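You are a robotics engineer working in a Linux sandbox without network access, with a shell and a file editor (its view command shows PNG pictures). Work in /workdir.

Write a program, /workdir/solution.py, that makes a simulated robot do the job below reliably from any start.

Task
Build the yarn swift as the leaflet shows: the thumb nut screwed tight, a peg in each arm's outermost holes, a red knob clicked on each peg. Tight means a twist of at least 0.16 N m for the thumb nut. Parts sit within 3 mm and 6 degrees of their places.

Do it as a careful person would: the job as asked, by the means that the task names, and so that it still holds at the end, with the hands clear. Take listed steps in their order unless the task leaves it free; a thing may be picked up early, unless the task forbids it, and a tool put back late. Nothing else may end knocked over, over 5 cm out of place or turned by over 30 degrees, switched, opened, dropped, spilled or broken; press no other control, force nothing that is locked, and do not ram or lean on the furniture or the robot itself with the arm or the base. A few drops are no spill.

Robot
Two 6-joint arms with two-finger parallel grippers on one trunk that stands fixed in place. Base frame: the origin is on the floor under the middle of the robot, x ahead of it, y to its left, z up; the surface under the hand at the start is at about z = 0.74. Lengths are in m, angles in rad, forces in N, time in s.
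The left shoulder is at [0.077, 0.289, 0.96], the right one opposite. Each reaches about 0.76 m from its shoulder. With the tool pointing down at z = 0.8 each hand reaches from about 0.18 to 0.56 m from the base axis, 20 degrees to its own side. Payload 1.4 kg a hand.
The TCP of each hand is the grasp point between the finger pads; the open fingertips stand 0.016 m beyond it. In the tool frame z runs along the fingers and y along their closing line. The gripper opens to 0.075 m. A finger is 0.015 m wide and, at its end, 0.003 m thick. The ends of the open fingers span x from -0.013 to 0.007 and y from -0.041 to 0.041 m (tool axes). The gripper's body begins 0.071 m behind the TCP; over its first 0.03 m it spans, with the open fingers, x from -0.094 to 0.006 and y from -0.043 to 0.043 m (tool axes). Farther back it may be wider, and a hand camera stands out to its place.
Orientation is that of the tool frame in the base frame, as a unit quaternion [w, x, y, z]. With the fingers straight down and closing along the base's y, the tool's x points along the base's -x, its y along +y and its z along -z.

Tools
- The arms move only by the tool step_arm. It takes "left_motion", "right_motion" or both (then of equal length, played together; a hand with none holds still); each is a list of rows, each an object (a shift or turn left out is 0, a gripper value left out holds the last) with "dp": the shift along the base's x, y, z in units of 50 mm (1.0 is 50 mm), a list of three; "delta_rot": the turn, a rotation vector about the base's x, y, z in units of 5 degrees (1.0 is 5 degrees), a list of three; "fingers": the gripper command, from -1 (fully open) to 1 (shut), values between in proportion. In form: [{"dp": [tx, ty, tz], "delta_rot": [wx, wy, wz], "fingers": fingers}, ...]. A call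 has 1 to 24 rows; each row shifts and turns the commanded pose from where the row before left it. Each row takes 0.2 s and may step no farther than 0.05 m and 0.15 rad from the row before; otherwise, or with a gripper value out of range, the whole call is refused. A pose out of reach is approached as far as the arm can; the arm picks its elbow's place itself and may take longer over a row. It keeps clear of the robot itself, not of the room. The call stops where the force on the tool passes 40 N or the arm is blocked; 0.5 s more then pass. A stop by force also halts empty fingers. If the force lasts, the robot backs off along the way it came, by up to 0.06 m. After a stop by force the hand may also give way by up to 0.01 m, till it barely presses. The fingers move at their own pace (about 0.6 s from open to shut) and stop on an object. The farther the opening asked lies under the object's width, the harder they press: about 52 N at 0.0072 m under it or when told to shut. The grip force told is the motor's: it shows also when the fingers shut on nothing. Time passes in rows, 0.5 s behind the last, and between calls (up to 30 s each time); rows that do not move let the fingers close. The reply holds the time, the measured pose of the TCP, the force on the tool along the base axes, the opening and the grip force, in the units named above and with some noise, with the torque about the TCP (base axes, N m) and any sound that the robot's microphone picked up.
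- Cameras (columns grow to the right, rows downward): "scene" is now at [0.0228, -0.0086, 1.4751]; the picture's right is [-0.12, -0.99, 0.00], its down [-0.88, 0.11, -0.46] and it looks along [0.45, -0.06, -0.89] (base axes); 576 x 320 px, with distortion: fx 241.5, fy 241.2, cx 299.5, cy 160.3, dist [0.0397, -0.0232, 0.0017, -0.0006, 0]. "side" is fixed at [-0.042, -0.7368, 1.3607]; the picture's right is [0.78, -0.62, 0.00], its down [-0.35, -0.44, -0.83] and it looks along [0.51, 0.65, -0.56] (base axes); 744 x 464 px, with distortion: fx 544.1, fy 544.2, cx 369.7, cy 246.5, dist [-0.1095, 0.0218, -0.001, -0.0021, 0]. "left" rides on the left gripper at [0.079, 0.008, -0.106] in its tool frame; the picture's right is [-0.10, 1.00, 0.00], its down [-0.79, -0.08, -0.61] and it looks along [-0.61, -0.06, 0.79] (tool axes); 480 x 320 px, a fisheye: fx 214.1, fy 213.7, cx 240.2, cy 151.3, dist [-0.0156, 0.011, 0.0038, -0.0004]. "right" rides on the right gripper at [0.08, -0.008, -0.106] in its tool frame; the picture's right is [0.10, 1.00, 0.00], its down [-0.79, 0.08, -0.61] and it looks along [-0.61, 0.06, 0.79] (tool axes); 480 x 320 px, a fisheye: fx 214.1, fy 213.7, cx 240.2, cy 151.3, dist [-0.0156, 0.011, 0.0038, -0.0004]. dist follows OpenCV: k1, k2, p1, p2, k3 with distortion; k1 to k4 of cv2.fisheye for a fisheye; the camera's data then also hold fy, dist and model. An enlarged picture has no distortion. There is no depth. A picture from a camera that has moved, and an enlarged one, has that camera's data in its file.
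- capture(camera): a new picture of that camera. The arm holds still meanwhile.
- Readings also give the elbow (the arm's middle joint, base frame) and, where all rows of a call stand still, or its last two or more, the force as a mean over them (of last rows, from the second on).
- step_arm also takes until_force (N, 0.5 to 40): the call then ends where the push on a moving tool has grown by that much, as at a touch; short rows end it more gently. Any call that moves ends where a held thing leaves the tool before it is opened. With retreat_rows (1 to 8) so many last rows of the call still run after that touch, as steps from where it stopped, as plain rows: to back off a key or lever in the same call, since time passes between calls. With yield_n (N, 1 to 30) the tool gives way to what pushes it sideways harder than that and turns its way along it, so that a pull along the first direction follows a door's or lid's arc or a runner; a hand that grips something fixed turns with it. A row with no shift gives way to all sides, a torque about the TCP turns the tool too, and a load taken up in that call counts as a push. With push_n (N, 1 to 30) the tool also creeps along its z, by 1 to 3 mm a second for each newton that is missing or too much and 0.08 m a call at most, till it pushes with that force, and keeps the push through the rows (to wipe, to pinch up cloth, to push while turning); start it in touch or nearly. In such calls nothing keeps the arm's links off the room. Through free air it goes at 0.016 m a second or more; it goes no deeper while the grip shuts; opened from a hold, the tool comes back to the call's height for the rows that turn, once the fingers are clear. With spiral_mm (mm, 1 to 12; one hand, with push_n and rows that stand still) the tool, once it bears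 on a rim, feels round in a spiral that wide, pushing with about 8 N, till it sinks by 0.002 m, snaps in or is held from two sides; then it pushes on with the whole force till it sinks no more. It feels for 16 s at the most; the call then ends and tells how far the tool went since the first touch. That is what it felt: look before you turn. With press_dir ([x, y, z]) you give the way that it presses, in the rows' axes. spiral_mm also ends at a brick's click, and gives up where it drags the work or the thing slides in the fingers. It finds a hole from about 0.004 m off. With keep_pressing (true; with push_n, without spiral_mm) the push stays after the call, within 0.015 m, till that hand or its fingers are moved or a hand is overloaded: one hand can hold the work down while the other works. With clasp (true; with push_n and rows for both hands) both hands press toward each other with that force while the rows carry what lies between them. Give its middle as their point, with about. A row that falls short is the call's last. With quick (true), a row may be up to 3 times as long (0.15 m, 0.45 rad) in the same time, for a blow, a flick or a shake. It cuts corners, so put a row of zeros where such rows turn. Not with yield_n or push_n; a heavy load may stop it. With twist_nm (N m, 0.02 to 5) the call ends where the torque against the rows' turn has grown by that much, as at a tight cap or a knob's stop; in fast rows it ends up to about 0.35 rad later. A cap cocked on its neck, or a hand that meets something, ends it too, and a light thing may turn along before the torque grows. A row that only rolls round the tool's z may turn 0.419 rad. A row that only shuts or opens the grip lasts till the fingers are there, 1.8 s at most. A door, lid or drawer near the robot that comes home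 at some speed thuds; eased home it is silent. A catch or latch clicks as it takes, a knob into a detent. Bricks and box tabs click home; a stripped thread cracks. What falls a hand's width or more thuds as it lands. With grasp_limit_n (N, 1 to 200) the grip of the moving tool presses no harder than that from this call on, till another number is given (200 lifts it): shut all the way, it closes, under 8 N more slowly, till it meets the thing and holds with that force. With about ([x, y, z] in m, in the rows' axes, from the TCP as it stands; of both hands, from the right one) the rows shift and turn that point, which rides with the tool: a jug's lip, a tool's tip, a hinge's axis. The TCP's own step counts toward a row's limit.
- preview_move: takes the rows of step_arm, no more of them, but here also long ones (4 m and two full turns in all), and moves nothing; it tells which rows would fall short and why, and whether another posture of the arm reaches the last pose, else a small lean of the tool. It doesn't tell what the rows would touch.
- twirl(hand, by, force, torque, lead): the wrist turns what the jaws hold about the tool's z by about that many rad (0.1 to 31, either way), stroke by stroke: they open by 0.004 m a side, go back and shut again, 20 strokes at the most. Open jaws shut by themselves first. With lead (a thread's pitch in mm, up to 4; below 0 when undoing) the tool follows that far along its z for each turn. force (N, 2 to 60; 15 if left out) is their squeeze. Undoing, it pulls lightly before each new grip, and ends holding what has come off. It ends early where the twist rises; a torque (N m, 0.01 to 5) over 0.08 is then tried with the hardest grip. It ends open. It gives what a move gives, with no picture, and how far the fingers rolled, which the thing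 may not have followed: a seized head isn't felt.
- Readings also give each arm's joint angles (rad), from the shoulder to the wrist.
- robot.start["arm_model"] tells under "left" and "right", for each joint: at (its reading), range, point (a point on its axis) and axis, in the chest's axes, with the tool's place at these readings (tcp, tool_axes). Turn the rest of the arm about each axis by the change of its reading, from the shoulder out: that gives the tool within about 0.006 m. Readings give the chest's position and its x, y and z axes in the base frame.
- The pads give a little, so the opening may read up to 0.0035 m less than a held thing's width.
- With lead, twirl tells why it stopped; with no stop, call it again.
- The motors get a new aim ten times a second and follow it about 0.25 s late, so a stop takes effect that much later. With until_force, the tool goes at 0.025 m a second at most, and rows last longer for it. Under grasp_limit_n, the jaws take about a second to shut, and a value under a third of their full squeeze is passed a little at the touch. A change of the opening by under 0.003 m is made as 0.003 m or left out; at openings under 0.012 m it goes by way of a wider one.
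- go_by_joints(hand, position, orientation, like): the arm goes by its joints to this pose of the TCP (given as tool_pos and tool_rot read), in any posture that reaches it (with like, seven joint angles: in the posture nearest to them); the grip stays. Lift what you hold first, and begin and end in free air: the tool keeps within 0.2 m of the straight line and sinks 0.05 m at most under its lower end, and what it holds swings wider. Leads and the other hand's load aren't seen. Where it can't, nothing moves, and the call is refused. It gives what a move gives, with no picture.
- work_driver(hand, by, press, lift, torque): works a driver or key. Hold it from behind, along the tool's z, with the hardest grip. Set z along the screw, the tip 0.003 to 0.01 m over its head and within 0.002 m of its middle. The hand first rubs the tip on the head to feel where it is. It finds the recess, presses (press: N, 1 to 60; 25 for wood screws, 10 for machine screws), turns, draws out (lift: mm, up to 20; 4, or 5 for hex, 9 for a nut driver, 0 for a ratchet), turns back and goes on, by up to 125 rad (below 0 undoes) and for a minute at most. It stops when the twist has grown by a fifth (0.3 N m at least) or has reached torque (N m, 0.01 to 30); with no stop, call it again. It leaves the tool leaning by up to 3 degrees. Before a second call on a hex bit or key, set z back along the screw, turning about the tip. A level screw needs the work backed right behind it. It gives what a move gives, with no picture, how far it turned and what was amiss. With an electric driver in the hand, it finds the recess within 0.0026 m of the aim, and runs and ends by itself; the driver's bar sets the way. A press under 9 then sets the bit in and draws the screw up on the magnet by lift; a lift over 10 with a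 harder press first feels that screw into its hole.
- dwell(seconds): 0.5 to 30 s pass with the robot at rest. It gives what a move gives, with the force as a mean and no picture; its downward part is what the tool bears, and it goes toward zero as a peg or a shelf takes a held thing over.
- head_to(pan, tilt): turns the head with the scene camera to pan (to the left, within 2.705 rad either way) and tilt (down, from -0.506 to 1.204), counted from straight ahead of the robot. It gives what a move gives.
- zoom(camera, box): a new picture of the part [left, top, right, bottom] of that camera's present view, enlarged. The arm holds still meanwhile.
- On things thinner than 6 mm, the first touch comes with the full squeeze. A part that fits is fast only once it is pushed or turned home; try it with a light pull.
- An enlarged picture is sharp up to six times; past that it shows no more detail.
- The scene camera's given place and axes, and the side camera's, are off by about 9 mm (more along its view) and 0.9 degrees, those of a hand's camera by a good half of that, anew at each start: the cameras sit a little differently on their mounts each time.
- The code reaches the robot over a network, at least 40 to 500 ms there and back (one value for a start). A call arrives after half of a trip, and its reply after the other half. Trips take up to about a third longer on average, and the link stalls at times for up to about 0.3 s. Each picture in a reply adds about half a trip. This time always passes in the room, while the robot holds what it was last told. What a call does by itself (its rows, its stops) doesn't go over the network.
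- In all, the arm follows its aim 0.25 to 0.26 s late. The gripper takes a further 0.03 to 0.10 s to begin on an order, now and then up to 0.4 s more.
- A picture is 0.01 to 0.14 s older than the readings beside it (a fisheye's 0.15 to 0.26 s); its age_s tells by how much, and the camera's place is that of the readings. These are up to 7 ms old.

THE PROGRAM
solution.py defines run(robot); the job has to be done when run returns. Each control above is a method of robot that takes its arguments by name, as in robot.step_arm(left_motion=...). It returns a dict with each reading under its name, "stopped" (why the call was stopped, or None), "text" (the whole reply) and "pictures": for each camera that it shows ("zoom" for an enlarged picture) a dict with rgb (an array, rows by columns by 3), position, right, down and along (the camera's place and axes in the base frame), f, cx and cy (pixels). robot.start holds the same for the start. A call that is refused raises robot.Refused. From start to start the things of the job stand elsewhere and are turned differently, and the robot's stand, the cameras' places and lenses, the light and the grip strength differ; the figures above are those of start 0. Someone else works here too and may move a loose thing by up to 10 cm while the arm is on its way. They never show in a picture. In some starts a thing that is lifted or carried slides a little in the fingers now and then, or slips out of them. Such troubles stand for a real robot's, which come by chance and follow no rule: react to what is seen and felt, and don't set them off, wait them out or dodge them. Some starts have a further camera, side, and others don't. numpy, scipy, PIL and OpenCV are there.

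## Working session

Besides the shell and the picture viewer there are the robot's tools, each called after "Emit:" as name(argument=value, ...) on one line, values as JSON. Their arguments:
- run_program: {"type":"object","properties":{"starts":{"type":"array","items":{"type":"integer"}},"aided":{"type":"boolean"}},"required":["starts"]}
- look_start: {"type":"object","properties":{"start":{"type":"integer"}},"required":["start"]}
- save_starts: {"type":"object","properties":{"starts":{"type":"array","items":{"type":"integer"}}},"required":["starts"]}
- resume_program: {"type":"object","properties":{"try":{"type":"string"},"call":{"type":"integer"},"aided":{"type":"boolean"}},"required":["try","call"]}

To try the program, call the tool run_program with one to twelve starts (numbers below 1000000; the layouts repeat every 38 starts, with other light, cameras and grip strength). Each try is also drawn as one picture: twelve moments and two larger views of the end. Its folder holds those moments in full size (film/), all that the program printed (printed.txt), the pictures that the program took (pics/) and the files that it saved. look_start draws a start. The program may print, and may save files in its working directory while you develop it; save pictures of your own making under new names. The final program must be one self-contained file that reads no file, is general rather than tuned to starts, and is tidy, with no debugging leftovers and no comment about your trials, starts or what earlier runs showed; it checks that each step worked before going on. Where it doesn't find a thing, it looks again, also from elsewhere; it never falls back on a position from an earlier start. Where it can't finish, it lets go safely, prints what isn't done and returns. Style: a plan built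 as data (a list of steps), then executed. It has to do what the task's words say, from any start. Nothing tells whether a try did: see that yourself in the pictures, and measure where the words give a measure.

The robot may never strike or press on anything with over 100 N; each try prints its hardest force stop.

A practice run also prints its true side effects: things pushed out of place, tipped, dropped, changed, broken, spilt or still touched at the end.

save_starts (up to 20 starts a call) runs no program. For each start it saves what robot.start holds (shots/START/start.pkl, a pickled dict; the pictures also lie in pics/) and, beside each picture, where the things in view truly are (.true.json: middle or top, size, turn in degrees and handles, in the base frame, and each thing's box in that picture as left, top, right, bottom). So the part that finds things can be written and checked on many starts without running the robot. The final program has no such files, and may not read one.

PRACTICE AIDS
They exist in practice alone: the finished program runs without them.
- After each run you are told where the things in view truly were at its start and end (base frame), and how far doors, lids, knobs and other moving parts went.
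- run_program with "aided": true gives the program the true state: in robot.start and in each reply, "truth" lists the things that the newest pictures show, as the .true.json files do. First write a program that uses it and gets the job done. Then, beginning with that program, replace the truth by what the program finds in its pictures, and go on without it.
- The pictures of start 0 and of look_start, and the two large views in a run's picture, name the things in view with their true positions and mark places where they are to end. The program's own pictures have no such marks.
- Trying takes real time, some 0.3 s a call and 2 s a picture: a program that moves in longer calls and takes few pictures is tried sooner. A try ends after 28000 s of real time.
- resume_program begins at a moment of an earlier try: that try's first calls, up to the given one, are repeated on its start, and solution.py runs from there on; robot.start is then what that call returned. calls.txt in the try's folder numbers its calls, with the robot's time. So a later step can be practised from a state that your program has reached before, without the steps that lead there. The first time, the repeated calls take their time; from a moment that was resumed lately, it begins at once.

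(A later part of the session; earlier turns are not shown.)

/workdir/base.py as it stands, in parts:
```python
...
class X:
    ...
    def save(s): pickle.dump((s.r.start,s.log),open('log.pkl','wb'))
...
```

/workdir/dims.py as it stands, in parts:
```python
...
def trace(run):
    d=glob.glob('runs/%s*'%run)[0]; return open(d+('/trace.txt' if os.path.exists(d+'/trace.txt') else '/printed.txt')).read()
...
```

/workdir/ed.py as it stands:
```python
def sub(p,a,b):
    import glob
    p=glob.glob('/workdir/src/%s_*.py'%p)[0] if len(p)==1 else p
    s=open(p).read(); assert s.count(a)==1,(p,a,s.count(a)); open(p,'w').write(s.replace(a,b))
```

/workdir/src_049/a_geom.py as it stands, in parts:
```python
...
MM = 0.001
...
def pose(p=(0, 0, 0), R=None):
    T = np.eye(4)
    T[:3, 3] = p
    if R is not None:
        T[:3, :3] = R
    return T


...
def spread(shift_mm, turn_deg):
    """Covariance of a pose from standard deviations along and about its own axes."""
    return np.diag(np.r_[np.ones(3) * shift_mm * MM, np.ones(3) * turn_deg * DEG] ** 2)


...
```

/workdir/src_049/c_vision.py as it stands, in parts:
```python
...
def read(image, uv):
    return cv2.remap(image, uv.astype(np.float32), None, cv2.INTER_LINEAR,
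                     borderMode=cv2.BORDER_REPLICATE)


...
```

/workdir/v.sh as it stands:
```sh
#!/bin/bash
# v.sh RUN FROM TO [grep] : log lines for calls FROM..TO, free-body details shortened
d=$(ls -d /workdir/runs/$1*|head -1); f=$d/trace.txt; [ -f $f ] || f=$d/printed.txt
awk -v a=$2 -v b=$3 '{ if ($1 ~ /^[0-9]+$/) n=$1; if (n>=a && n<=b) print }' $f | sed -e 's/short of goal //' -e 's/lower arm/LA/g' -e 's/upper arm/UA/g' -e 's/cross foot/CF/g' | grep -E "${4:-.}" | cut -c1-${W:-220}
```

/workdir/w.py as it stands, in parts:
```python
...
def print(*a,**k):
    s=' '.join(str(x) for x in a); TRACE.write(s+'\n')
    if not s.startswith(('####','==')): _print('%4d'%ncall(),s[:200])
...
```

```bash
cd /workdir && python3 -c "
from PIL import Image
d='runs/050_start95/'
out=Image.new('RGB',(1440,960))
out.paste(Image.open(d+'o0515.jpg'),(0,0)); out.paste(Image.open(d+'o0516.jpg'),(960,0))
out.paste(Image.open(d+'o0546.jpg'),(0,480)); out.paste(Image.open(d+'o0547.jpg'),(960,480))
out.save('tmp/m.png')"
```

```text
(no output)
```

View /workdir/tmp/m.png

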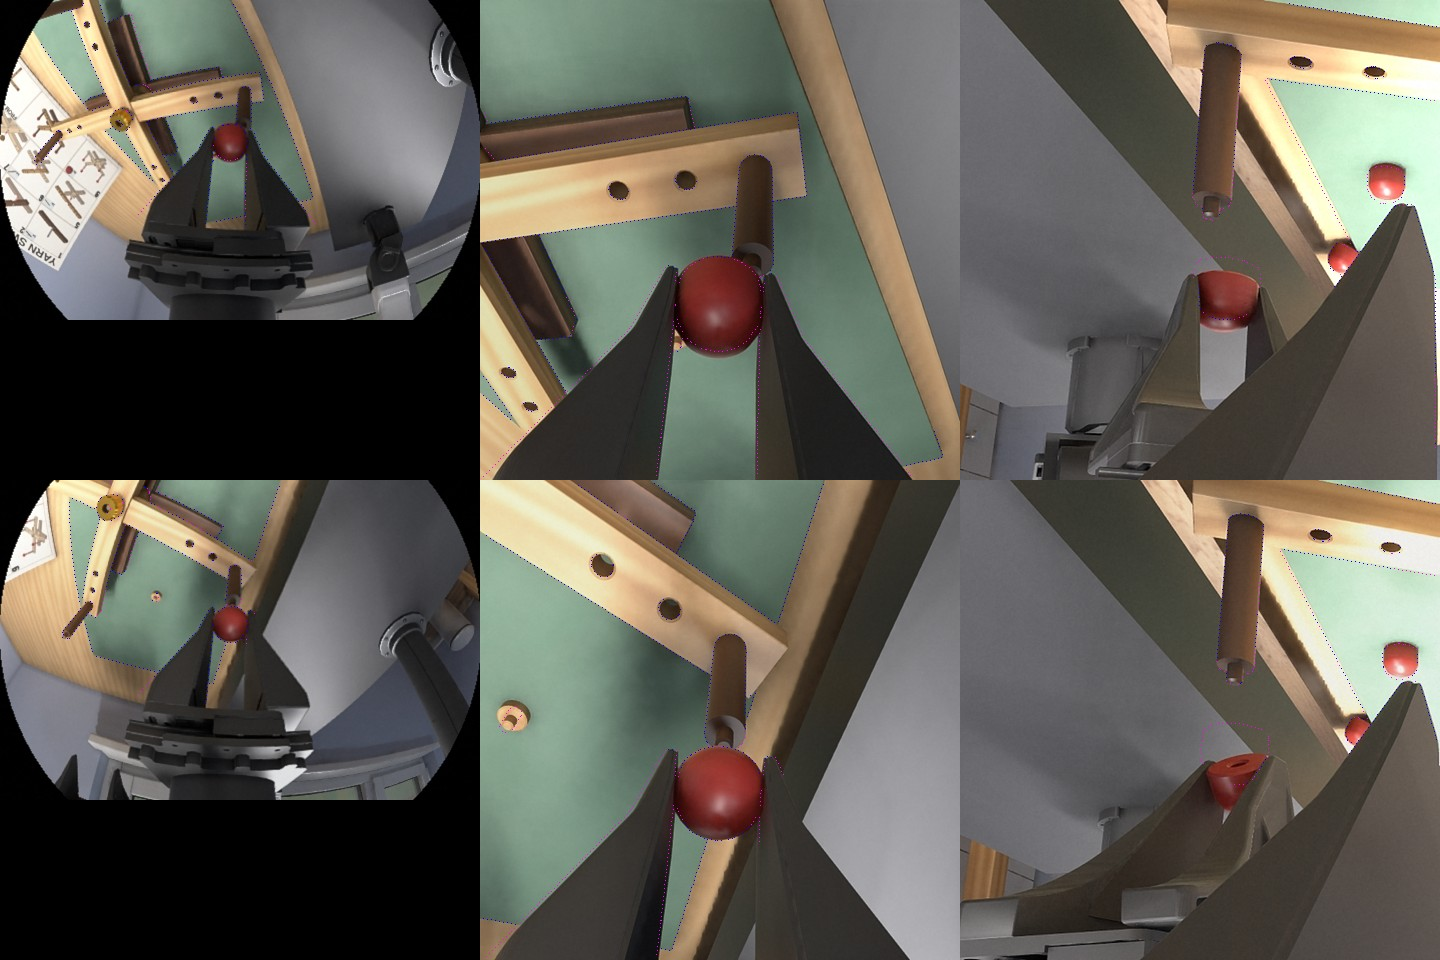

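```bash
cd /workdir && cat > t80.py <<'E'
import glob,re,sys,numpy as np
rows=[]
for d in sorted(glob.glob('runs/04[4-9]*')+glob.glob('runs/05*')):
    try: L=open(d+'/trace.txt').read().split('\n')
    except: continue
    for i,l in enumerate(L):
        if re.search(r'grip 0.000 ->',l) and ' look ' in L[i+1] and 'forget' in L[i+2]:
            m=re.search(r'look \[([^\]]*)\] board ([\d.]+) \| ([a-z ]+) \[([^\]]*)\] ([\d.]+)/(\d+)',L[i+1])
            v=np.array(m.group(1).split(),float)
            rows.append((d[5:],int(L[i+1].split()[0]),m.group(3),v,float(m.group(2)),float(m.group(5)),int(m.group(6))))
n=np.array([np.linalg.norm(r[3][:3]) for r in rows]); print(len(rows),np.percentile(n,[50,75,90,95,99,100]).round(1))
V=np.array([r[3] for r in rows]); print(V.mean(0).round(2),V.std(0).round(2))
for r,x in zip(rows,n):
    if x>3.5: print(*r)
E
python3 t80.py; python3 -c "
from PIL import Image
d='runs/050_start95/'
out=Image.new('RGB',(1440,480))
out.paste(Image.open(d+'o0503.jpg'),(0,0)); out.paste(Image.open(d+'o0509.jpg'),(960,0))
out.save('tmp/m.png')"; W=200 ./v.sh 050_start95 498 509
```

```text
556 [1.3 1.8 2.4 2.8 4.1 9.9]
[ 0.35  0.03 -0.06 -0.02 -0.07 -0.02] [0.84 1.15 0.78 0.18 0.21 0.24]
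045_start50 315 nut [-0.4  1.9  3.3  0.3  0.   0.4] 0.89 0.95 42
048_start25 376 nut [-3.3  1.7  0.8 -0.2  0.2 -0.6] 0.96 0.78 9
048_start25 737 knob [ 3.4  2.  -1.  -0.1  0.2  0.4] 0.93 1.0 27
049_start76 648 knob [ 1.7 -3.6 -0.5  0.   0.3  0. ] 0.98 1.0 23
050_start100 566 knob [ 2.3  0.  -3.4  0.   0.8  0.1] 1.0 0.0 0
050_start89 495 peg [ 2.2  2.6 -2.9  0.6 -0.6  0.6] 0.72 0.82 39
050_start92 303 nut [ 3.1  1.5 -2.3 -0.1 -0.2 -0.3] 0.89 0.9 39
050_start92 529 peg [ 3.1  2.7 -2.9 -0.2  0.   0.2] 0.83 0.9 29
050_start95 509 knob [-6.6  4.   6.2 -0.4  1.4 -0.5] 0.89 0.79 19
050_start99 696 knob [ 5.3 -1.  -1.   0.1 -0.2  0.9] 0.95 1.0 25
 498  look [0.2 1.1 -0.2 0 -0.1 0] board 1.00 | foot [-0.1 0.4 0 0 0 0.4] 0.00/0  | LA [-0.1 0.3 -0.1 -0.7 0.1 0.7] 0.00/0  | UA [0.2 0.1 -0.2 0.1 0.8 0.8] 0.96/194  | peg [-0.8 2.0 -2.0 -0.3 0.5 0.8]
#### done: push peg 4 into an outermost hole 32 calls
== checkpoint real 1748s call 498
 498 turn_arms -0.008 0.140
 498 take <c2.1 right knob@[418, -469, 749] pitch 4 along 0 roll 0 tilt 0>
 499  travel left [260, 370, 1010] off [1.0 0 0 -0.1 -0.3 -0.5]
 501  travel right [414, -467, 818] off [-0.8 5.2 -0.1 0 0.7 0.2]
 501  inspect right knob@[418, -469, 749]
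 503   look [2.9 1.2 2.9 0.9 0.4 -0.3] board 0.78 | knob [0.6 1.0 0 0 0 0.4] 0.99/76 
 507  trim 3 x [3.5 -1.5 -0.9 0 -0.7 0.7] -> [1.8 -1.4 -1.4 -0.2 -0.2 -0.2] left 0.9
 508  grip 0.000 ->0.0228
 509  look [-6.6 4.0 6.2 -0.4 1.4 -0.5] board 0.89 | knob [-0.1 1.2 0 0 0 0] 0.79/19 
 509  forget knob@[420, -467, 749]
```

View /workdir/tmp/m.png

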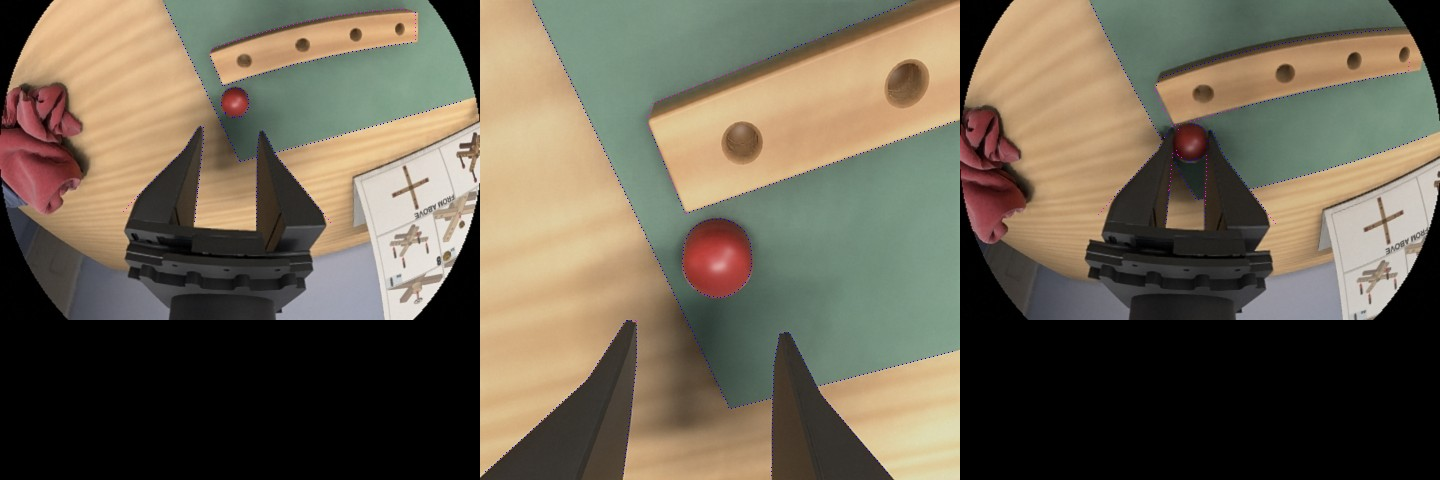

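```bash
cd /workdir && cat src/c_vision.py
```

```text
# --------------------------------------------------------------------------- fitting pictures

def features(rgb):
    """Two hues and a lightness, all such that a colour cast cancels in a difference."""
    r, g, b = np.moveaxis(np.log(np.asarray(rgb, np.float32) + 12), -1, 0)
    return np.stack([r - g, 0.7 * (b - g), 0.15 * (r + g + b)], -1)


MAT_LOOK = np.float32([-0.18, -0.1, 2.3])
SWELL = 0.25 * MM                                         # how much an outline may be off its model all round


class View:
    """One picture with its lens."""

    def __init__(self, picture):
        self.rgb = np.asarray(picture["rgb"], np.float32)
        self.smooth = cv2.GaussianBlur(self.rgb, (0, 0), 0.7)
        self.features = features(self.smooth)
        self.green = np.float32((self.features[..., :2] < (-0.05, -0.02)).all(-1))
        greens = self.features[self.green > 0]
        self.tones = self.features - (np.median(greens, 0) if len(greens) > 500 else MAT_LOOK)
        self.f = np.array([picture["f"], picture.get("fy", picture["f"])])
        self.centre = np.array([picture["cx"], picture["cy"]])
        self.size = np.array(self.rgb.shape[1::-1])
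        self.dist, self.fisheye = picture.get("dist"), picture.get("model") == "fisheye"
        axes = np.column_stack([picture["right"], picture["down"], picture["along"]])
        self.T = pose(picture["position"], Rotation.from_matrix(axes).as_matrix())

    def project(self, P):
        """Pixels of points given in the camera's axes."""
        xy, z, k = P[..., :2], P[..., 2:], self.dist
        if self.fisheye:
            r = np.linalg.norm(xy, axis=-1, keepdims=True) + 1e-12
            t = np.arctan2(r, z)
            xy = xy / r * t * np.polyval([k[3], k[2], k[1], k[0], 1], t * t)
        else:
            xy = xy / np.maximum(z, 1e-4)
            if k is not None:
                r = np.minimum((xy ** 2).sum(-1, keepdims=True), 2.5)
                x, y = xy[..., :1], xy[..., 1:]
                xy = xy * np.polyval([k[4], k[1], k[0], 1], r) + np.concatenate(
                    [2 * k[2] * x * y + k[3] * (r + 2 * x * x),
                     k[2] * (r + 2 * y * y) + 2 * k[3] * x * y], -1)
        return xy * self.f + self.centre

    def rays(self, uv):
        """Directions, in the camera's axes, that pixels look along."""
        xy = ((np.asarray(uv, float) - self.centre) / self.f).reshape(-1, 1, 2)
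        if self.dist is not None:
            lens = cv2.fisheye if self.fisheye else cv2
            xy = lens.undistortPoints(xy, np.eye(3), np.array(self.dist, float))
        return unit(np.c_[xy.reshape(-1, 2), np.ones(len(xy))])

    def shows(self, uv, margin=3):
        inside = ((uv > margin) & (uv < self.size - 1 - margin)).all(-1)
        if self.fisheye:
            inside &= np.linalg.norm(uv - self.centre, axis=-1) < 0.48 * self.size[0] - margin
        return inside


def read(image, uv):
    return cv2.remap(image, uv.astype(np.float32), None, cv2.INTER_LINEAR,
                     borderMode=cv2.BORDER_REPLICATE)


def cast(placed, rays):
    """Depth, stuff and body of the first solid on each ray from the camera."""
    depth = np.full(len(rays), np.inf)
    stuff, owner = np.full(len(rays), STUFF.index("unknown")), np.full(len(rays), -1)
    for index, (body, M) in enumerate(placed):
        origin, local = inv(M)[:3, 3], rays @ M[:3, :3]
        for solid in body.solids:
            d = solid.hit(origin, local) - 0.002 * solid.hollow
            nearer = d < depth
            depth[nearer], stuff[nearer], owner[nearer] = d[nearer], solid.stuff, index
    return depth, stuff, owner


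class Outline:
    """Points on the edges that a view should show, with the contrast expected across each."""

    def __init__(self, view, placed, only=None, step=4.0):
        found = [np.zeros((0, 8))]
        for index, (body, M) in enumerate(placed):
            if only is None or body in only:
                found += [self._contour(view, solid, M, index, step) for solid in body.solids]
        found = np.vstack(found)
        P, out, owner, stuff = found[:, :3], found[:, 3:6], found[:, 6].astype(int), found[:, 7]
        far = np.linalg.norm(P, axis=1)
        aside = out * far[:, None] / view.f[0]
        depth, seen, whose = (a.reshape(4, -1) for a in cast(
            placed, unit(np.vstack([P + k * aside for k in (-2.0, -0.6, 0.6, 3.0)]))))
        contrast = PALETTE[:, seen[2]] - PALETTE[:, seen[1]]
        keep = ((seen[0] == stuff) & (seen[1] == stuff) & (whose[1] == owner)
                & (np.abs(depth[1] - far) < 0.008) & (depth[2] > far - 0.003)
                & (seen[2] == seen[3]) & (seen[2] != STUFF.index("finger"))
                & ((seen[2] != STUFF.index("unknown")) | np.isin(stuff, VIVID))
                & (np.linalg.norm(contrast[0], axis=1) > 0.12))
        self.P, self.out, self.owner = P[keep], out[keep], owner[keep]
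        self.contrast = contrast[:, keep] / np.maximum((contrast[:, keep] ** 2).sum(2, keepdims=True), 0.03)
        self.uv = view.project(self.P)
        along = view.project(self.P + 1e-5 * np.cross(self.out, unit(self.P))) - self.uv
        normal = unit(along[:, ::-1] * [1, -1])
        across = ((view.project(self.P + 1e-5 * self.out) - self.uv) * normal).sum(1) / 1e-5
        self.normal, self.scale = normal * np.sign(across)[:, None], np.abs(across)

    @staticmethod
    def _contour(view, solid, M, index, step):
        origin = inv(M)[:3, 3]
        a, b, n, m = solid.pieces.transpose(1, 0, 2)
        rim = (((a - origin) * n).sum(1) > 0) != (((a - origin) * m).sum(1) > 0)
        if solid.hollow:
            rim = (np.abs(n[:, 2] - m[:, 2]) > 0.5) & (np.abs(a[:, 2] - origin[2])
                                                       < np.abs(solid.centre[2] - origin[2]))
        a, b, outward = apply(M, a[rim]), apply(M, b[rim]), (n + m)[rim]
        ua, ub = view.project(a), view.project(b)
        length = np.linalg.norm(ub - ua, axis=1) * (view.shows(ua, -20) | view.shows(ub, -20))
        length = np.cumsum(np.minimum(length, 100) * (a[:, 2] > 0.01))
        if not len(length) or length[-1] < step:
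            return np.zeros((0, 8))
        marks = np.arange(step / 2, length[-1], step)
        k = np.searchsorted(length, marks)
        t = (length[k] - marks) / np.diff(np.r_[0, length])[k]
        P = b[k] + t[:, None] * (a - b)[k]
        out = unit(np.cross((b - a)[k], P))
        if solid.hollow:
            outward = outward * [1, 1, 0]
        out *= np.sign((out * (outward[k] @ M[:3, :3].T)).sum(1))[:, None]
        rows = np.c_[P, out, np.full(len(P), index), np.full(len(P), solid.stuff)]
        return rows[view.shows(view.project(P))]

    def likeness(self, change):
        """How well changes of colour, one row for each point, agree with the expected ones."""
        wanted = self.contrast[:, :, None]
        share = (change * wanted).sum(-1)
        amiss = np.sqrt(np.maximum((change ** 2).sum(-1) * (wanted ** 2).sum(-1) - share ** 2, 0))
        return (share - 0.5 * amiss).max(0)

    def measure(self, view, reach):
        """How many pixels outward each edge truly lies, and whether it was found."""
        s = np.arange(-reach - 3, reach + 4)
        profile = read(view.features, self.uv[:, None] + s[:, None] * self.normal[:, None])
        like = self.likeness(profile[:, 4:] - profile[:, :-4])
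        peak = (like[:, 1:-1] >= like[:, :-2]) & (like[:, 1:-1] >= like[:, 2:])
        like, s = like[:, 1:-1] * peak, s[3:-3]
        best = (np.minimum(like, 0.8) * np.exp(-0.6 * (s / reach) ** 2)).argmax(1)
        offset, found = s[best].astype(float), like[np.arange(len(best)), best] > 0.25
        fine = np.arange(-2.5, 2.6, 0.5)
        for _ in range(2):
            colour = read(view.smooth, self.uv[:, None]
                          + (offset[:, None] + fine)[..., None] * self.normal[:, None])
            inner, outer = colour[:, :2].mean(1, keepdims=True), colour[:, -2:].mean(1, keepdims=True)
            share = ((colour - inner) * (outer - inner)).sum(-1) / (((outer - inner) ** 2).sum(-1) + 1)
            offset += np.clip(5.5 * (0.5 - np.clip(share, 0, 1).mean(1)), -1, 1)
        return offset, found

    def scan(self, view, motions, width):
        """Mean likeness of the outline after each of many motions in the camera's axes."""
        if not len(self.P):
            return np.zeros(len(motions))
        uv = view.project(np.einsum("mij,nj->nmi", motions[:, :3, :3], self.P) + motions[:, :3, 3])
        blurred = cv2.GaussianBlur(view.features, (0, 0), 0.5 * width)
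        aside = width * self.normal[:, None]
        like = self.likeness(read(blurred, uv + aside) - read(blurred, uv - aside))
        return (np.clip(like, 0, 0.8) * view.shows(uv)).mean(0)


class Sight:
    """Pictures from one standing camera, whose pose C in the room is known to within cov.

    mount is the camera's pose in the tool's frame, where carried bodies are given.
    """

    def __init__(self, views, C, cov, mount=None):
        self.views, self.C, self.cov, self.mount = list(views), C, cov, mount

    def frame(self, body):
        return inv(self.mount if body.carried else self.C)

    def place(self, bodies):
        return [(body, self.frame(body) @ body.T) for body in bodies]

    def aim(self, bodies, span, marks):
        """Turns the camera to where the edges of the marks agree best with the first view."""
        view = self.views[0]
        for span, count in ((span, 15), (span / 5, 7)):
            outline = Outline(view, self.place(bodies), marks, 9)
            grid = np.linspace(-span, span, count)
            turns = list(itertools.product(grid, grid, np.linspace(-span, span, 5) * 0.7))
            motions = np.array([pose(R=turn(w)) for w in turns])
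            score = outline.scan(view, motions, max(2.0, view.f[0] * (grid[1] - grid[0]) * 0.7))
            self.C = self.C @ inv(motions[score.argmax()])

    def seek(self, body, bodies, axis, about, turns, span, pace=0.002):
        """Moves a body to where it best agrees with the first view: turned about an axis by
        any of these angles, and shifted across that axis by up to span."""
        view, frame, start, best = self.views[0], self.frame(body), body.T, (-np.inf,)
        steps = np.arange(-span, span + 1e-9, pace)
        shifts = np.array(list(itertools.product(steps, steps))) @ np.eye(3)[axis == 0]
        width = max(2.0, view.f[0] * pace / np.linalg.norm(apply(frame, about)))
        for group in np.array_split(turns, int(np.ptp(turns) / 0.28) + 1):
            body.place(turned(start, axis * group.mean(), about))
            poses = np.repeat([turned(start, axis * angle, about) for angle in group], len(shifts), 0)
            poses[:, :3, 3] += np.tile(shifts, (len(group), 1))
            outline = Outline(view, self.place(bodies), body.family, 6)
            score = outline.scan(view, frame @ poses @ inv(frame @ body.T), width)
            score -= 0.03 * np.add.outer(np.abs(group), np.linalg.norm(shifts, axis=1) / (span + pace)).ravel()
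            best = max(best, (score.max(), poses[score.argmax()]), key=lambda b: b[0])
        body.place(best[1])

    def fit(self, bodies, free=(), reaches=(10, 6, 4, 3, 3), camera=True, only=None, start=None):
        """Adjusts the camera and the free bodies, each held to its prior, to the edges seen."""
        movers = list(free)
        priors = [self.C if start is None else start] + [b.expected for b in movers]
        weights = [np.linalg.inv(c) for c in [self.cov if camera else np.eye(6) * 1e-14]
                   + [b.cov for b in movers]]
        for reach in reaches:
            placed = self.place(bodies)
            rows, offsets, owners, shown = [np.zeros((0, 6 + 7 * len(movers)))], [[]], [[]], [[]]
            for view in self.views:
                outline = Outline(view, placed, only, 3.0 if view.fisheye else 5.0)
                if len(outline.P):
                    closer = 1.0 if view is self.views[0] or reach < 4 else 1.5
                    offset, found = outline.measure(view, int(reach * closer))
                    rows.append(self._slopes(outline, placed, movers)[found])
                    offsets.append(offset[found])
                    owners.append(outline.owner[found])
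                    shown.append(outline.owner)
            J, r = np.vstack(rows), np.concatenate(offsets)
            drift = np.concatenate([untwist(inv(T0) @ T) for T0, T in
                                    zip(priors, [self.C] + [b.seat for b in movers])]
                                   + [np.zeros(len(movers))])
            prior = np.eye(len(drift)) / SWELL ** 2
            for k, w in enumerate(weights):
                prior[6 * k:6 * k + 6, 6 * k:6 * k + 6] = w
            d = np.zeros(len(drift))
            for width in np.array([1.0, 0.7, 0.5, 0.4, 0.3, 0.25]) * reach:
                w = 0.5 / (1 + ((r - J @ d) / width) ** 2) ** 2
                H = J.T @ (J * w[:, None]) + prior
                d = np.linalg.solve(H, J.T @ (w * r) - prior @ drift)
            self.C = self.C @ twist(d[:6])
            for k, body in enumerate(movers, 1):
                body.place(body.T @ twist(d[6 * k:6 * k + 6]))
        agree = np.concatenate(owners)[np.abs(r - J @ d) < 1.3]
        shown = np.concatenate(shown)
        for index, body in enumerate(bodies):
            if only is None or body in only:
                body.seen = int((shown == index).sum())
                body.support = (agree == index).sum() / max(body.seen, 1)
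        return len(agree) / max(len(shown), 1)

    @staticmethod
    def _slopes(outline, placed, movers):
        """Pixels that each edge point moves outward for each motion of camera and bodies,
        and for each body's swelling."""
        g = outline.out * outline.scale[:, None]
        J = np.zeros((len(g), 6 + 7 * len(movers)))
        bodies, frames = zip(*placed)
        in_room = np.array([not body.carried for body in bodies])[outline.owner]
        J[in_room, :6] = -np.c_[g, np.cross(outline.P, g)][in_room]
        for k, body in enumerate(movers):
            M = frames[bodies.index(body)]
            mine = np.array([other in body.family for other in bodies])[outline.owner]
            J[mine, 6 * k + 6:6 * k + 12] = np.c_[g @ M[:3, :3],
                                                  np.cross(outline.P - M[:3, 3], g) @ M[:3, :3]][mine]
            J[:, k - len(movers)] = outline.scale * (outline.owner == bodies.index(body))
        return J
```

```bash
cd /workdir && grep -n "def expected" -B2 -A6 src/b_model.py; python3 - <<'E'
from ed import sub
sub('f', """        for reach, doubt in ((10, 0), (16, 1.5)):
            twin.T, twin.cov = arm.T @ held, twin.cov + spread(doubt, 0)
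""", """        for reach, doubt, nearer in [(10, 0, 0), (16, 1.5, 0)] + [(10, 0, 7), (10, 0, -7)] * (not long):
            twin.T, twin.cov = arm.T @ held @ pose(nearer * MM * ray[:3]), twin.cov + spread(doubt, 0)
""")
sub('f', """        if np.linalg.norm(part.p - held[:3, 3]) > 0.009:""", """        if long and np.linalg.norm(part.p - held[:3, 3]) > 0.009:""")
E
time python3 t62.py knob 048 049 050
```

```text
199-
200-    @property
201:    def expected(self):
202-        return self.seat if self.home is None else spun_like(self.home, self.seat)
203-
204-    @property
205-    def chain(self):
206-        """The body and all that it rides on."""
207-        return [self] + (self.base.chain if self.base else [])
383 accepted old 316 new 360
support pct [0.03 0.22 0.76] seen [12.1 17.  20. ] base [0.82 0.9  0.94]
mean [ 0.24  0.05 -0.2   0.01 -0.01 -0.  ] sd [0.93 0.2  1.43 0.03 0.09 0.01]
start22 542 old 0.60/5 new 0.00/25 base 0.96/91 [0. 0. 0. 0. 0. 0.] IGN
start26 545 old 0.20/5 new 0.35/17 base 0.92/84 [0. 0. 0. 0. 0. 0.] IGN
start26 558 old 0.00/0 new 0.43/28 base 0.87/84 [0. 0. 0. 0. 0. 0.] IGN
start26 561 old 0.00/0 new 0.48/21 base 0.91/78 [0. 0. 0. 0. 0. 0.] IGN
start26 564 old 0.00/0 new 0.52/23 base 0.90/78 [0. 0. 0. 0. 0. 0.] IGN
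start26 567 old 0.00/0 new 0.52/23 base 0.89/76 [0. 0. 0. 0. 0. 0.] IGN
start46 537 old 0.93/15 new 0.94/16 base 0.92/77 [ 2.6 -0.4 -4.1  0.  -0.1 -0. ] 
tart100 573 old 0.68/19 new 0.47/19 base 0.93/74 [-2.7 -0.3  4.2 -0.   0.1  0. ] 
start90 548 old 0.12/33 new 0.12/33 base 0.82/74 [0. 0. 0. 0. 0. 0.] IGN
start90 553 old 0.20/30 new 0.28/32 base 0.95/84 [0. 0. 0. 0. 0. 0.] IGN
start90 556 old 0.25/28 new 0.15/27 base 0.94/82 [0. 0. 0. 0. 0. 0.] IGN
start90 564 old 0.19/31 new 0.22/27 base 0.94/82 [0. 0. 0. 0. 0. 0.] IGN
start91 511 old 1.00/7 new 0.00/19 base 0.97/64 [0. 0. 0. 0. 0. 0.] IGN
start95 516 old 0.23/30 new 0.00/44 base 0.68/81 [ 5.4 -0.1 -7.8  0.  -0.1 -0. ] 
start95 522 old 0.17/29 new 0.20/30 base 0.67/78 [ 5.2 -0.2 -7.6 -0.  -0.1 -0. ] 
start95 547 old 0.03/31 new 0.08/39 base 0.72/78 [0. 0. 0. 0. 0. 0.] IGN
start95 552 old 0.00/28 new 0.03/35 base 0.78/67 [0. 0. 0. 0. 0. 0.] IGN
start95 555 old 0.06/31 new 0.03/34 base 0.79/67 [  8.1  -0.9 -11.7  -0.   -0.2   0. ] 
start95 558 old 0.06/34 new 0.10/41 base 0.83/66 [0. 0. 0. 0. 0. 0.] IGN
start95 567 old 0.06/36 new 0.06/36 base 0.80/82 [0. 0. 0. 0. 0. 0.] IGN
start95 570 old 0.00/26 new 0.05/39 base 0.84/67 [0. 0. 0. 0. 0. 0.] IGN
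start95 574 old 0.00/27 new 0.03/33 base 0.80/65 [  8.   -1.8 -10.4  -0.   -0.6   0. ] 
start95 583 old 0.00/26 new 0.05/37 base 0.78/77 [0. 0. 0. 0. 0. 0.] IGN
start95 586 old 0.06/31 new 0.06/33 base 0.78/72 [0. 0. 0. 0. 0. 0.] IGN
start95 595 old 0.06/32 new 0.06/34 base 0.77/77 [0. 0. 0. 0. 0. 0.] IGN
start95 600 old 0.06/32 new 0.06/35 base 0.86/65 [0. 0. 0. 0. 0. 0.] IGN
start95 640 old 0.48/21 new 0.06/31 base 0.95/93 [0. 0. 0. 0. 0. 0.] IGN
start97 643 old 0.67/6 new 0.80/5 base 0.93/70 [0. 0. 0. 0. 0. 0.] IGN
start97 662 old 0.44/9 new 0.06/18 base 0.90/67 [0. 0. 0. 0. 0. 0.] IGN
real	0m47.304s
user	1m30.774s
sys	0m2.401s
```

```bash
cd /workdir && python3 -c "
from PIL import Image
L=[('050_start90',548),('050_start90',556),('050_start95',640),('050_start97',662),('050_start97',643),('050_start91',511)]
out=Image.new('RGB',(1440,960))
for k,(r,n) in enumerate(L): out.paste(Image.open('runs/%s/o%04d.jpg'%(r,n)),((k%3)*480,(k//3)*480))
out.save('tmp/m.png')"; W=180 ./v.sh 050_start90 536 570 | grep -v trim
```

```text
 537   look [2.8 -0.4 2.8 -0.3 0 -0.1] board 1.00 | knob [0.1 0.2 0 0 0 0.1] 1.00/78 
 540  grip 0.000 ->0.0228
 541  look [0.6 0.8 0.2 0 0.2 0] board 1.00 | knob [0 0.2 0 0 0 -0.1] 0.96/25 
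 541  forget knob@[313, -351, 749]
 542  -> take True
 542 insert right peg@[397, -235, 810] 
 543  travel right [393, -235, 939] off [2.5 -0.8 -0.1 -0.3 -1.1 0.4]
 543  watcher right 
 544   travel left [350, 240, 1030] off [-6.2 1.2 1.7 0.2 0.8 0.3]
 545   look [0.3 -1.0 2.2 -0.1 0 -0.1] board 0.96
 545  line_up right peg@[397, -235, 810]  0.007 left 0
 547   look [0.1 -1.1 0.1 0.3 0.1 -0.2] board 0.93 | knob [0.2 0.1 0.2 0 0 0] 0.84/67  | foot [0.2 -0.3 0 0 0 0.2] 0.97/76  | LA [-0.3 0.7 0.1 -0.7 0.2 0.2] 0.97/290  | UA [0.6 0.2
 548   cross [0 0 0 0 0 0] 0.12/33  base 0.86/73  IGNORED
 552   look [-0.2 0 -1.1 -0.1 0.1 -0.2] board 0.77 | knob [0 0 0.1 0 0 0] 0.70/40  | foot [0 -0.2 0 0 0 0.2] 1.00/38  | LA [0 0.2 0 0.1 0.1 0] 0.98/139  | UA [0.3 0.1 0.1 -0.1 0.1 
 553   cross [0 0 0 0 0 0] 0.20/30  base 0.89/91  IGNORED
 555   look [0 0.1 0.4 0 0 0] board 0.78 | knob [0 0 0.1 0 0 0] 0.70/40  | foot [0.1 -0.6 0 0 0 -0.6] 0.95/37  | LA [-0.3 0.3 -0.1 0.9 -0.2 -0.2] 0.99/136  | UA [0.3 0.3 -0.1 -0.2 
 556   cross [0 0 0 0 0 0] 0.25/28  base 0.89/89  IGNORED
 563   look [0.5 0 -0.2 -0.1 -0.1 0] board 0.77 | knob [0 0 0 0 0 0] 0.72/40  | foot [-0.1 0.4 0 0 0 0.4] 0.97/38  | LA [0.2 -0.2 0.1 -0.6 0.1 0.1] 0.97/138  | UA [-0.2 -0.2 0.1 0.
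 564   cross [0 0 0 0 0 0] 0.19/31  base 0.91/88  IGNORED
 569  soft  [-0.2 0.5 -2.1 -0.1 0.2 0] F [-0.9 -0.5 0.1] tz -0.05 open 0.0228
 569  press_knob right  
 570   soft  [0.2 -2.2 -4.2 -0.1 0 -0.6] F [5.0 2.0 2.4] tz -0.04 open 0.0228
```

View /workdir/tmp/m.png

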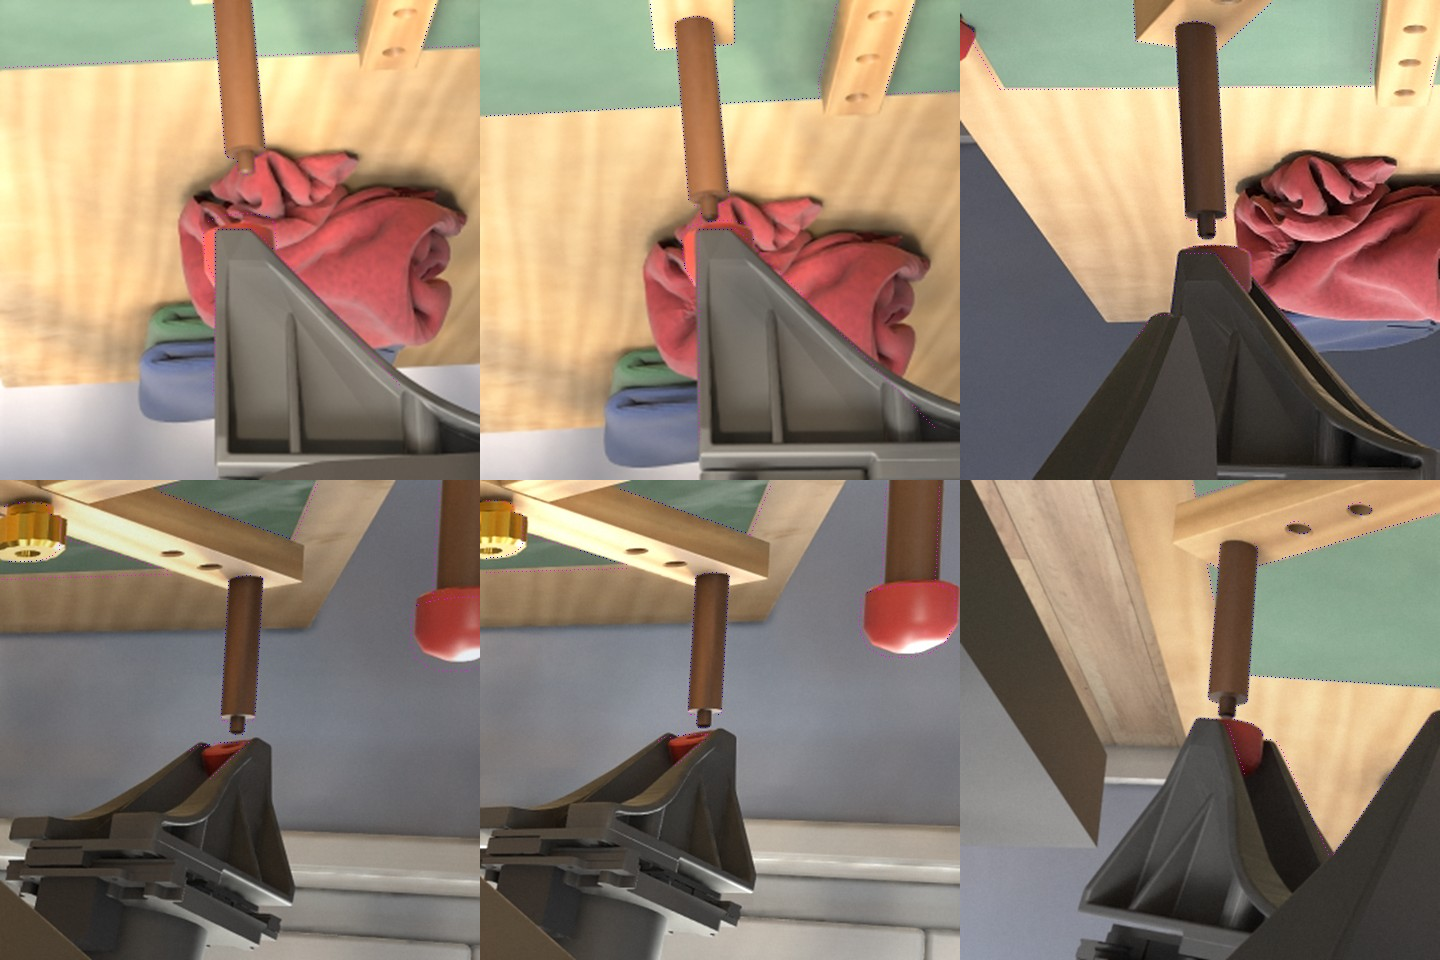

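```bash
cd /workdir && W=200 ./v.sh 050_start97 618 672 | grep -v trim | cut -c1-150; python3 -c "
from PIL import Image
L=[('050_start97',643,(160,190,320,350)),('050_start97',662,(160,190,320,350)),('050_start95',547,(190,200,350,360))]
out=Image.new('RGB',(1440,480))
for k,(r,n,b) in enumerate(L): out.paste(Image.open('runs/%s/o%04d.jpg'%(r,n)).crop(b).resize((480,480),Image.BICUBIC),((k%3)*480,(k//3)*480))
out.save('tmp/m.png')"
```

```text
 619   look [2.1 -0.9 1.7 -2.0 0.1 0.9] board 0.98 | knob [3.9 -3.2 0 0 0 0] 0.96/72 
 626  grip 0.000 ->0.0226
 627  look [0.6 2.1 0 0.1 -0.2 0.1] board 0.95 | knob [-3.9 4.1 0 0 0 0.1] 0.90/21 
 627  forget knob@[281, -63, 740]
 628  -> take True
 628 insert left peg@[329, 234, 809] 
 630  travel left [330, 233, 936] off [2.6 6.6 7.9 0.2 -0.7 0.5]
 630  watcher left 
 631   travel right [430, -390, 1010] off [-1.3 0.9 2.3 0.4 -0.1 -0.2]
 632   look [-2.7 1.0 2.0 -0.6 -0.2 0] board 0.87
 632  line_up left peg@[329, 234, 809]  0.007 right 0
 634   look [-2.4 -2.7 -0.8 -0.1 -0.6 -0.1] board 0.92 | knob [0.1 -0.5 -0.6 -0.2 -0.1 0] 0.72/71  | foot [0.7 -0.4 0 0 0 0.7] 0.08/12  | LA [-0.8 -0.
 635   cross [-1.5 -0.6 3.1 0 0 0] 0.67/9  base 0.87/69  
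 638   look [0.2 0.2 -0.1 0.1 0 -0.2] board 0.93 | knob [0.2 0 0.5 0 0 0] 0.24/46  | foot [-1.3 0.7 0 0 0 0] 0.12/8  | LA [0.9 1.3 0 -0.5 -0.2 0.1] 0.
 639   cross [0.1 -0.1 -0.5 0 0 0] 0.62/8  base 0.90/71  
 642   look [0.5 0 0.2 -0.1 0 0] board 0.92 | knob [0.2 0.1 0.4 0 0 0] 0.33/45  | foot [0 0.2 0 0 0 0.2] 0.00/4  | LA [0.3 0 0 0.1 0 0] 0.64/11  | UA 
 643   cross [0 0 0 0 0 0] 0.67/6  base 0.93/70  IGNORED
 646  soft  [-0.4 -0.9 -1.1 0.1 0.1 -0.2] F [-1.9 1.2 1.2] tz 0.02 open 0.0226
 646  press_knob left  
 647   soft  [6.0 -4.5 -9.9 -1.3 -1.0 0.3] F [4.8 -2.1 6.1] tz 0.04 open 0.0226
 648   press [1.0 -1.4 -7.8] went [-0.7 -0.9 -1.9 0 0.3 0] F [-1 0 11]
 649   press [1 -2 -12] went [-1.2 -0.7 -2.2 0.1 0.6 -0.1] F [-2 1 14]
 650   press [2 -3 -15] went [-0.7 -0.2 -2.2 0.2 0.5 0] F [-2 3 19]
 651   press [2 -3 -18] went [-3.2 0.9 -3.8 0.4 1.4 0] F [-1 3 19]
 652   press [3 -4 -21] went [-9.5 3.3 -6.9 1.1 3.1 0] F [-3 3 20]
 653   soft  [-0.5 -2.5 -3.7 -0.7 0.2 0.1] F [1.6 -2.0 4.9] tz 0.02 open 0.0226
 653   -> press_knob False
the knob did not go in; once more
 654  soft  [1.5 -4.6 -1.5 -0.5 -0.2 -0.7] F [0.6 1.5 -1.8] tz -0.03 open 0.0226
 654  line_up left peg@[326, 233, 808]  0.007 right -0.002
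 656   look [0.1 0.4 -0.4 0 0.1 0.2] board 0.94 | knob [0.8 0.6 -2.4 0.2 -1.3 -0.1] 0.76/68  | foot [1.9 -1.8 0 0 0 -0.4] 0.00/0  | LA [-1.8 -1.8 0 -0
 657   cross [0 0 0 0 0 0] 0.71/7  base 0.86/73  IGNORED
 661   look [0 -0.4 0 -0.1 0.1 0.3] board 0.91 | knob [-0.1 -0.1 0.4 0 0.3 0] 0.63/38  | foot [0.7 -0.2 0 0 0 0.3] 0.00/0  | LA [-0.2 -0.7 0 -0.4 -0.1
 662   cross [0 0 0 0 0 0] 0.44/9  base 0.91/74  IGNORED
 663  soft  [0.1 0.5 -1.2 0 0.2 0] F [-0.9 0.3 1.5] tz 0.02 open 0.0226
 663  press_knob left  
 664   soft  [4.3 -3.5 -9.3 -1.2 -0.1 0.6] F [4.1 -2.9 5.0] tz 0.02 open 0.0226
 665   press [0.9 -1.4 -7.8] went [0.7 -2.6 -1.9 -0.2 -0.4 -0.3] F [0.5 2.3 9.2]
 666   press [1 -2 -12] went [2.0 -3.0 -6.1 -0.7 -0.3 -0.1] F [-0 2 12]
 667   press [2 -3 -15] went [-0.8 -0.7 -2.5 0.2 0.4 -0.2] F [-1 3 18]
 668   press [2 -3 -18] went [-0.6 -0.8 -1.4 0 0.3 -0.1] F [-1 4 21]
 669   press [2 -4 -21] went [-0.8 -0.8 -1.5 0 0.3 -0.2] F [-0 4 24]
 670   soft  [4.1 -6.2 -5.2 -2.1 -0.7 0.4] F [1.9 1.0 4.8] tz 0.01 open 0.0226
 671   soft  [7.0 -2.1 -4.5 -1.5 -1.2 0.2] F [-4.0 1.7 1.5] tz -0.01 open 0.0226
 672   press [0.9 -1.4 -7.8] went [0.1 -2.0 -4.2 -0.3 0 -0.2] F [-1.2 1.9 8.5]
```

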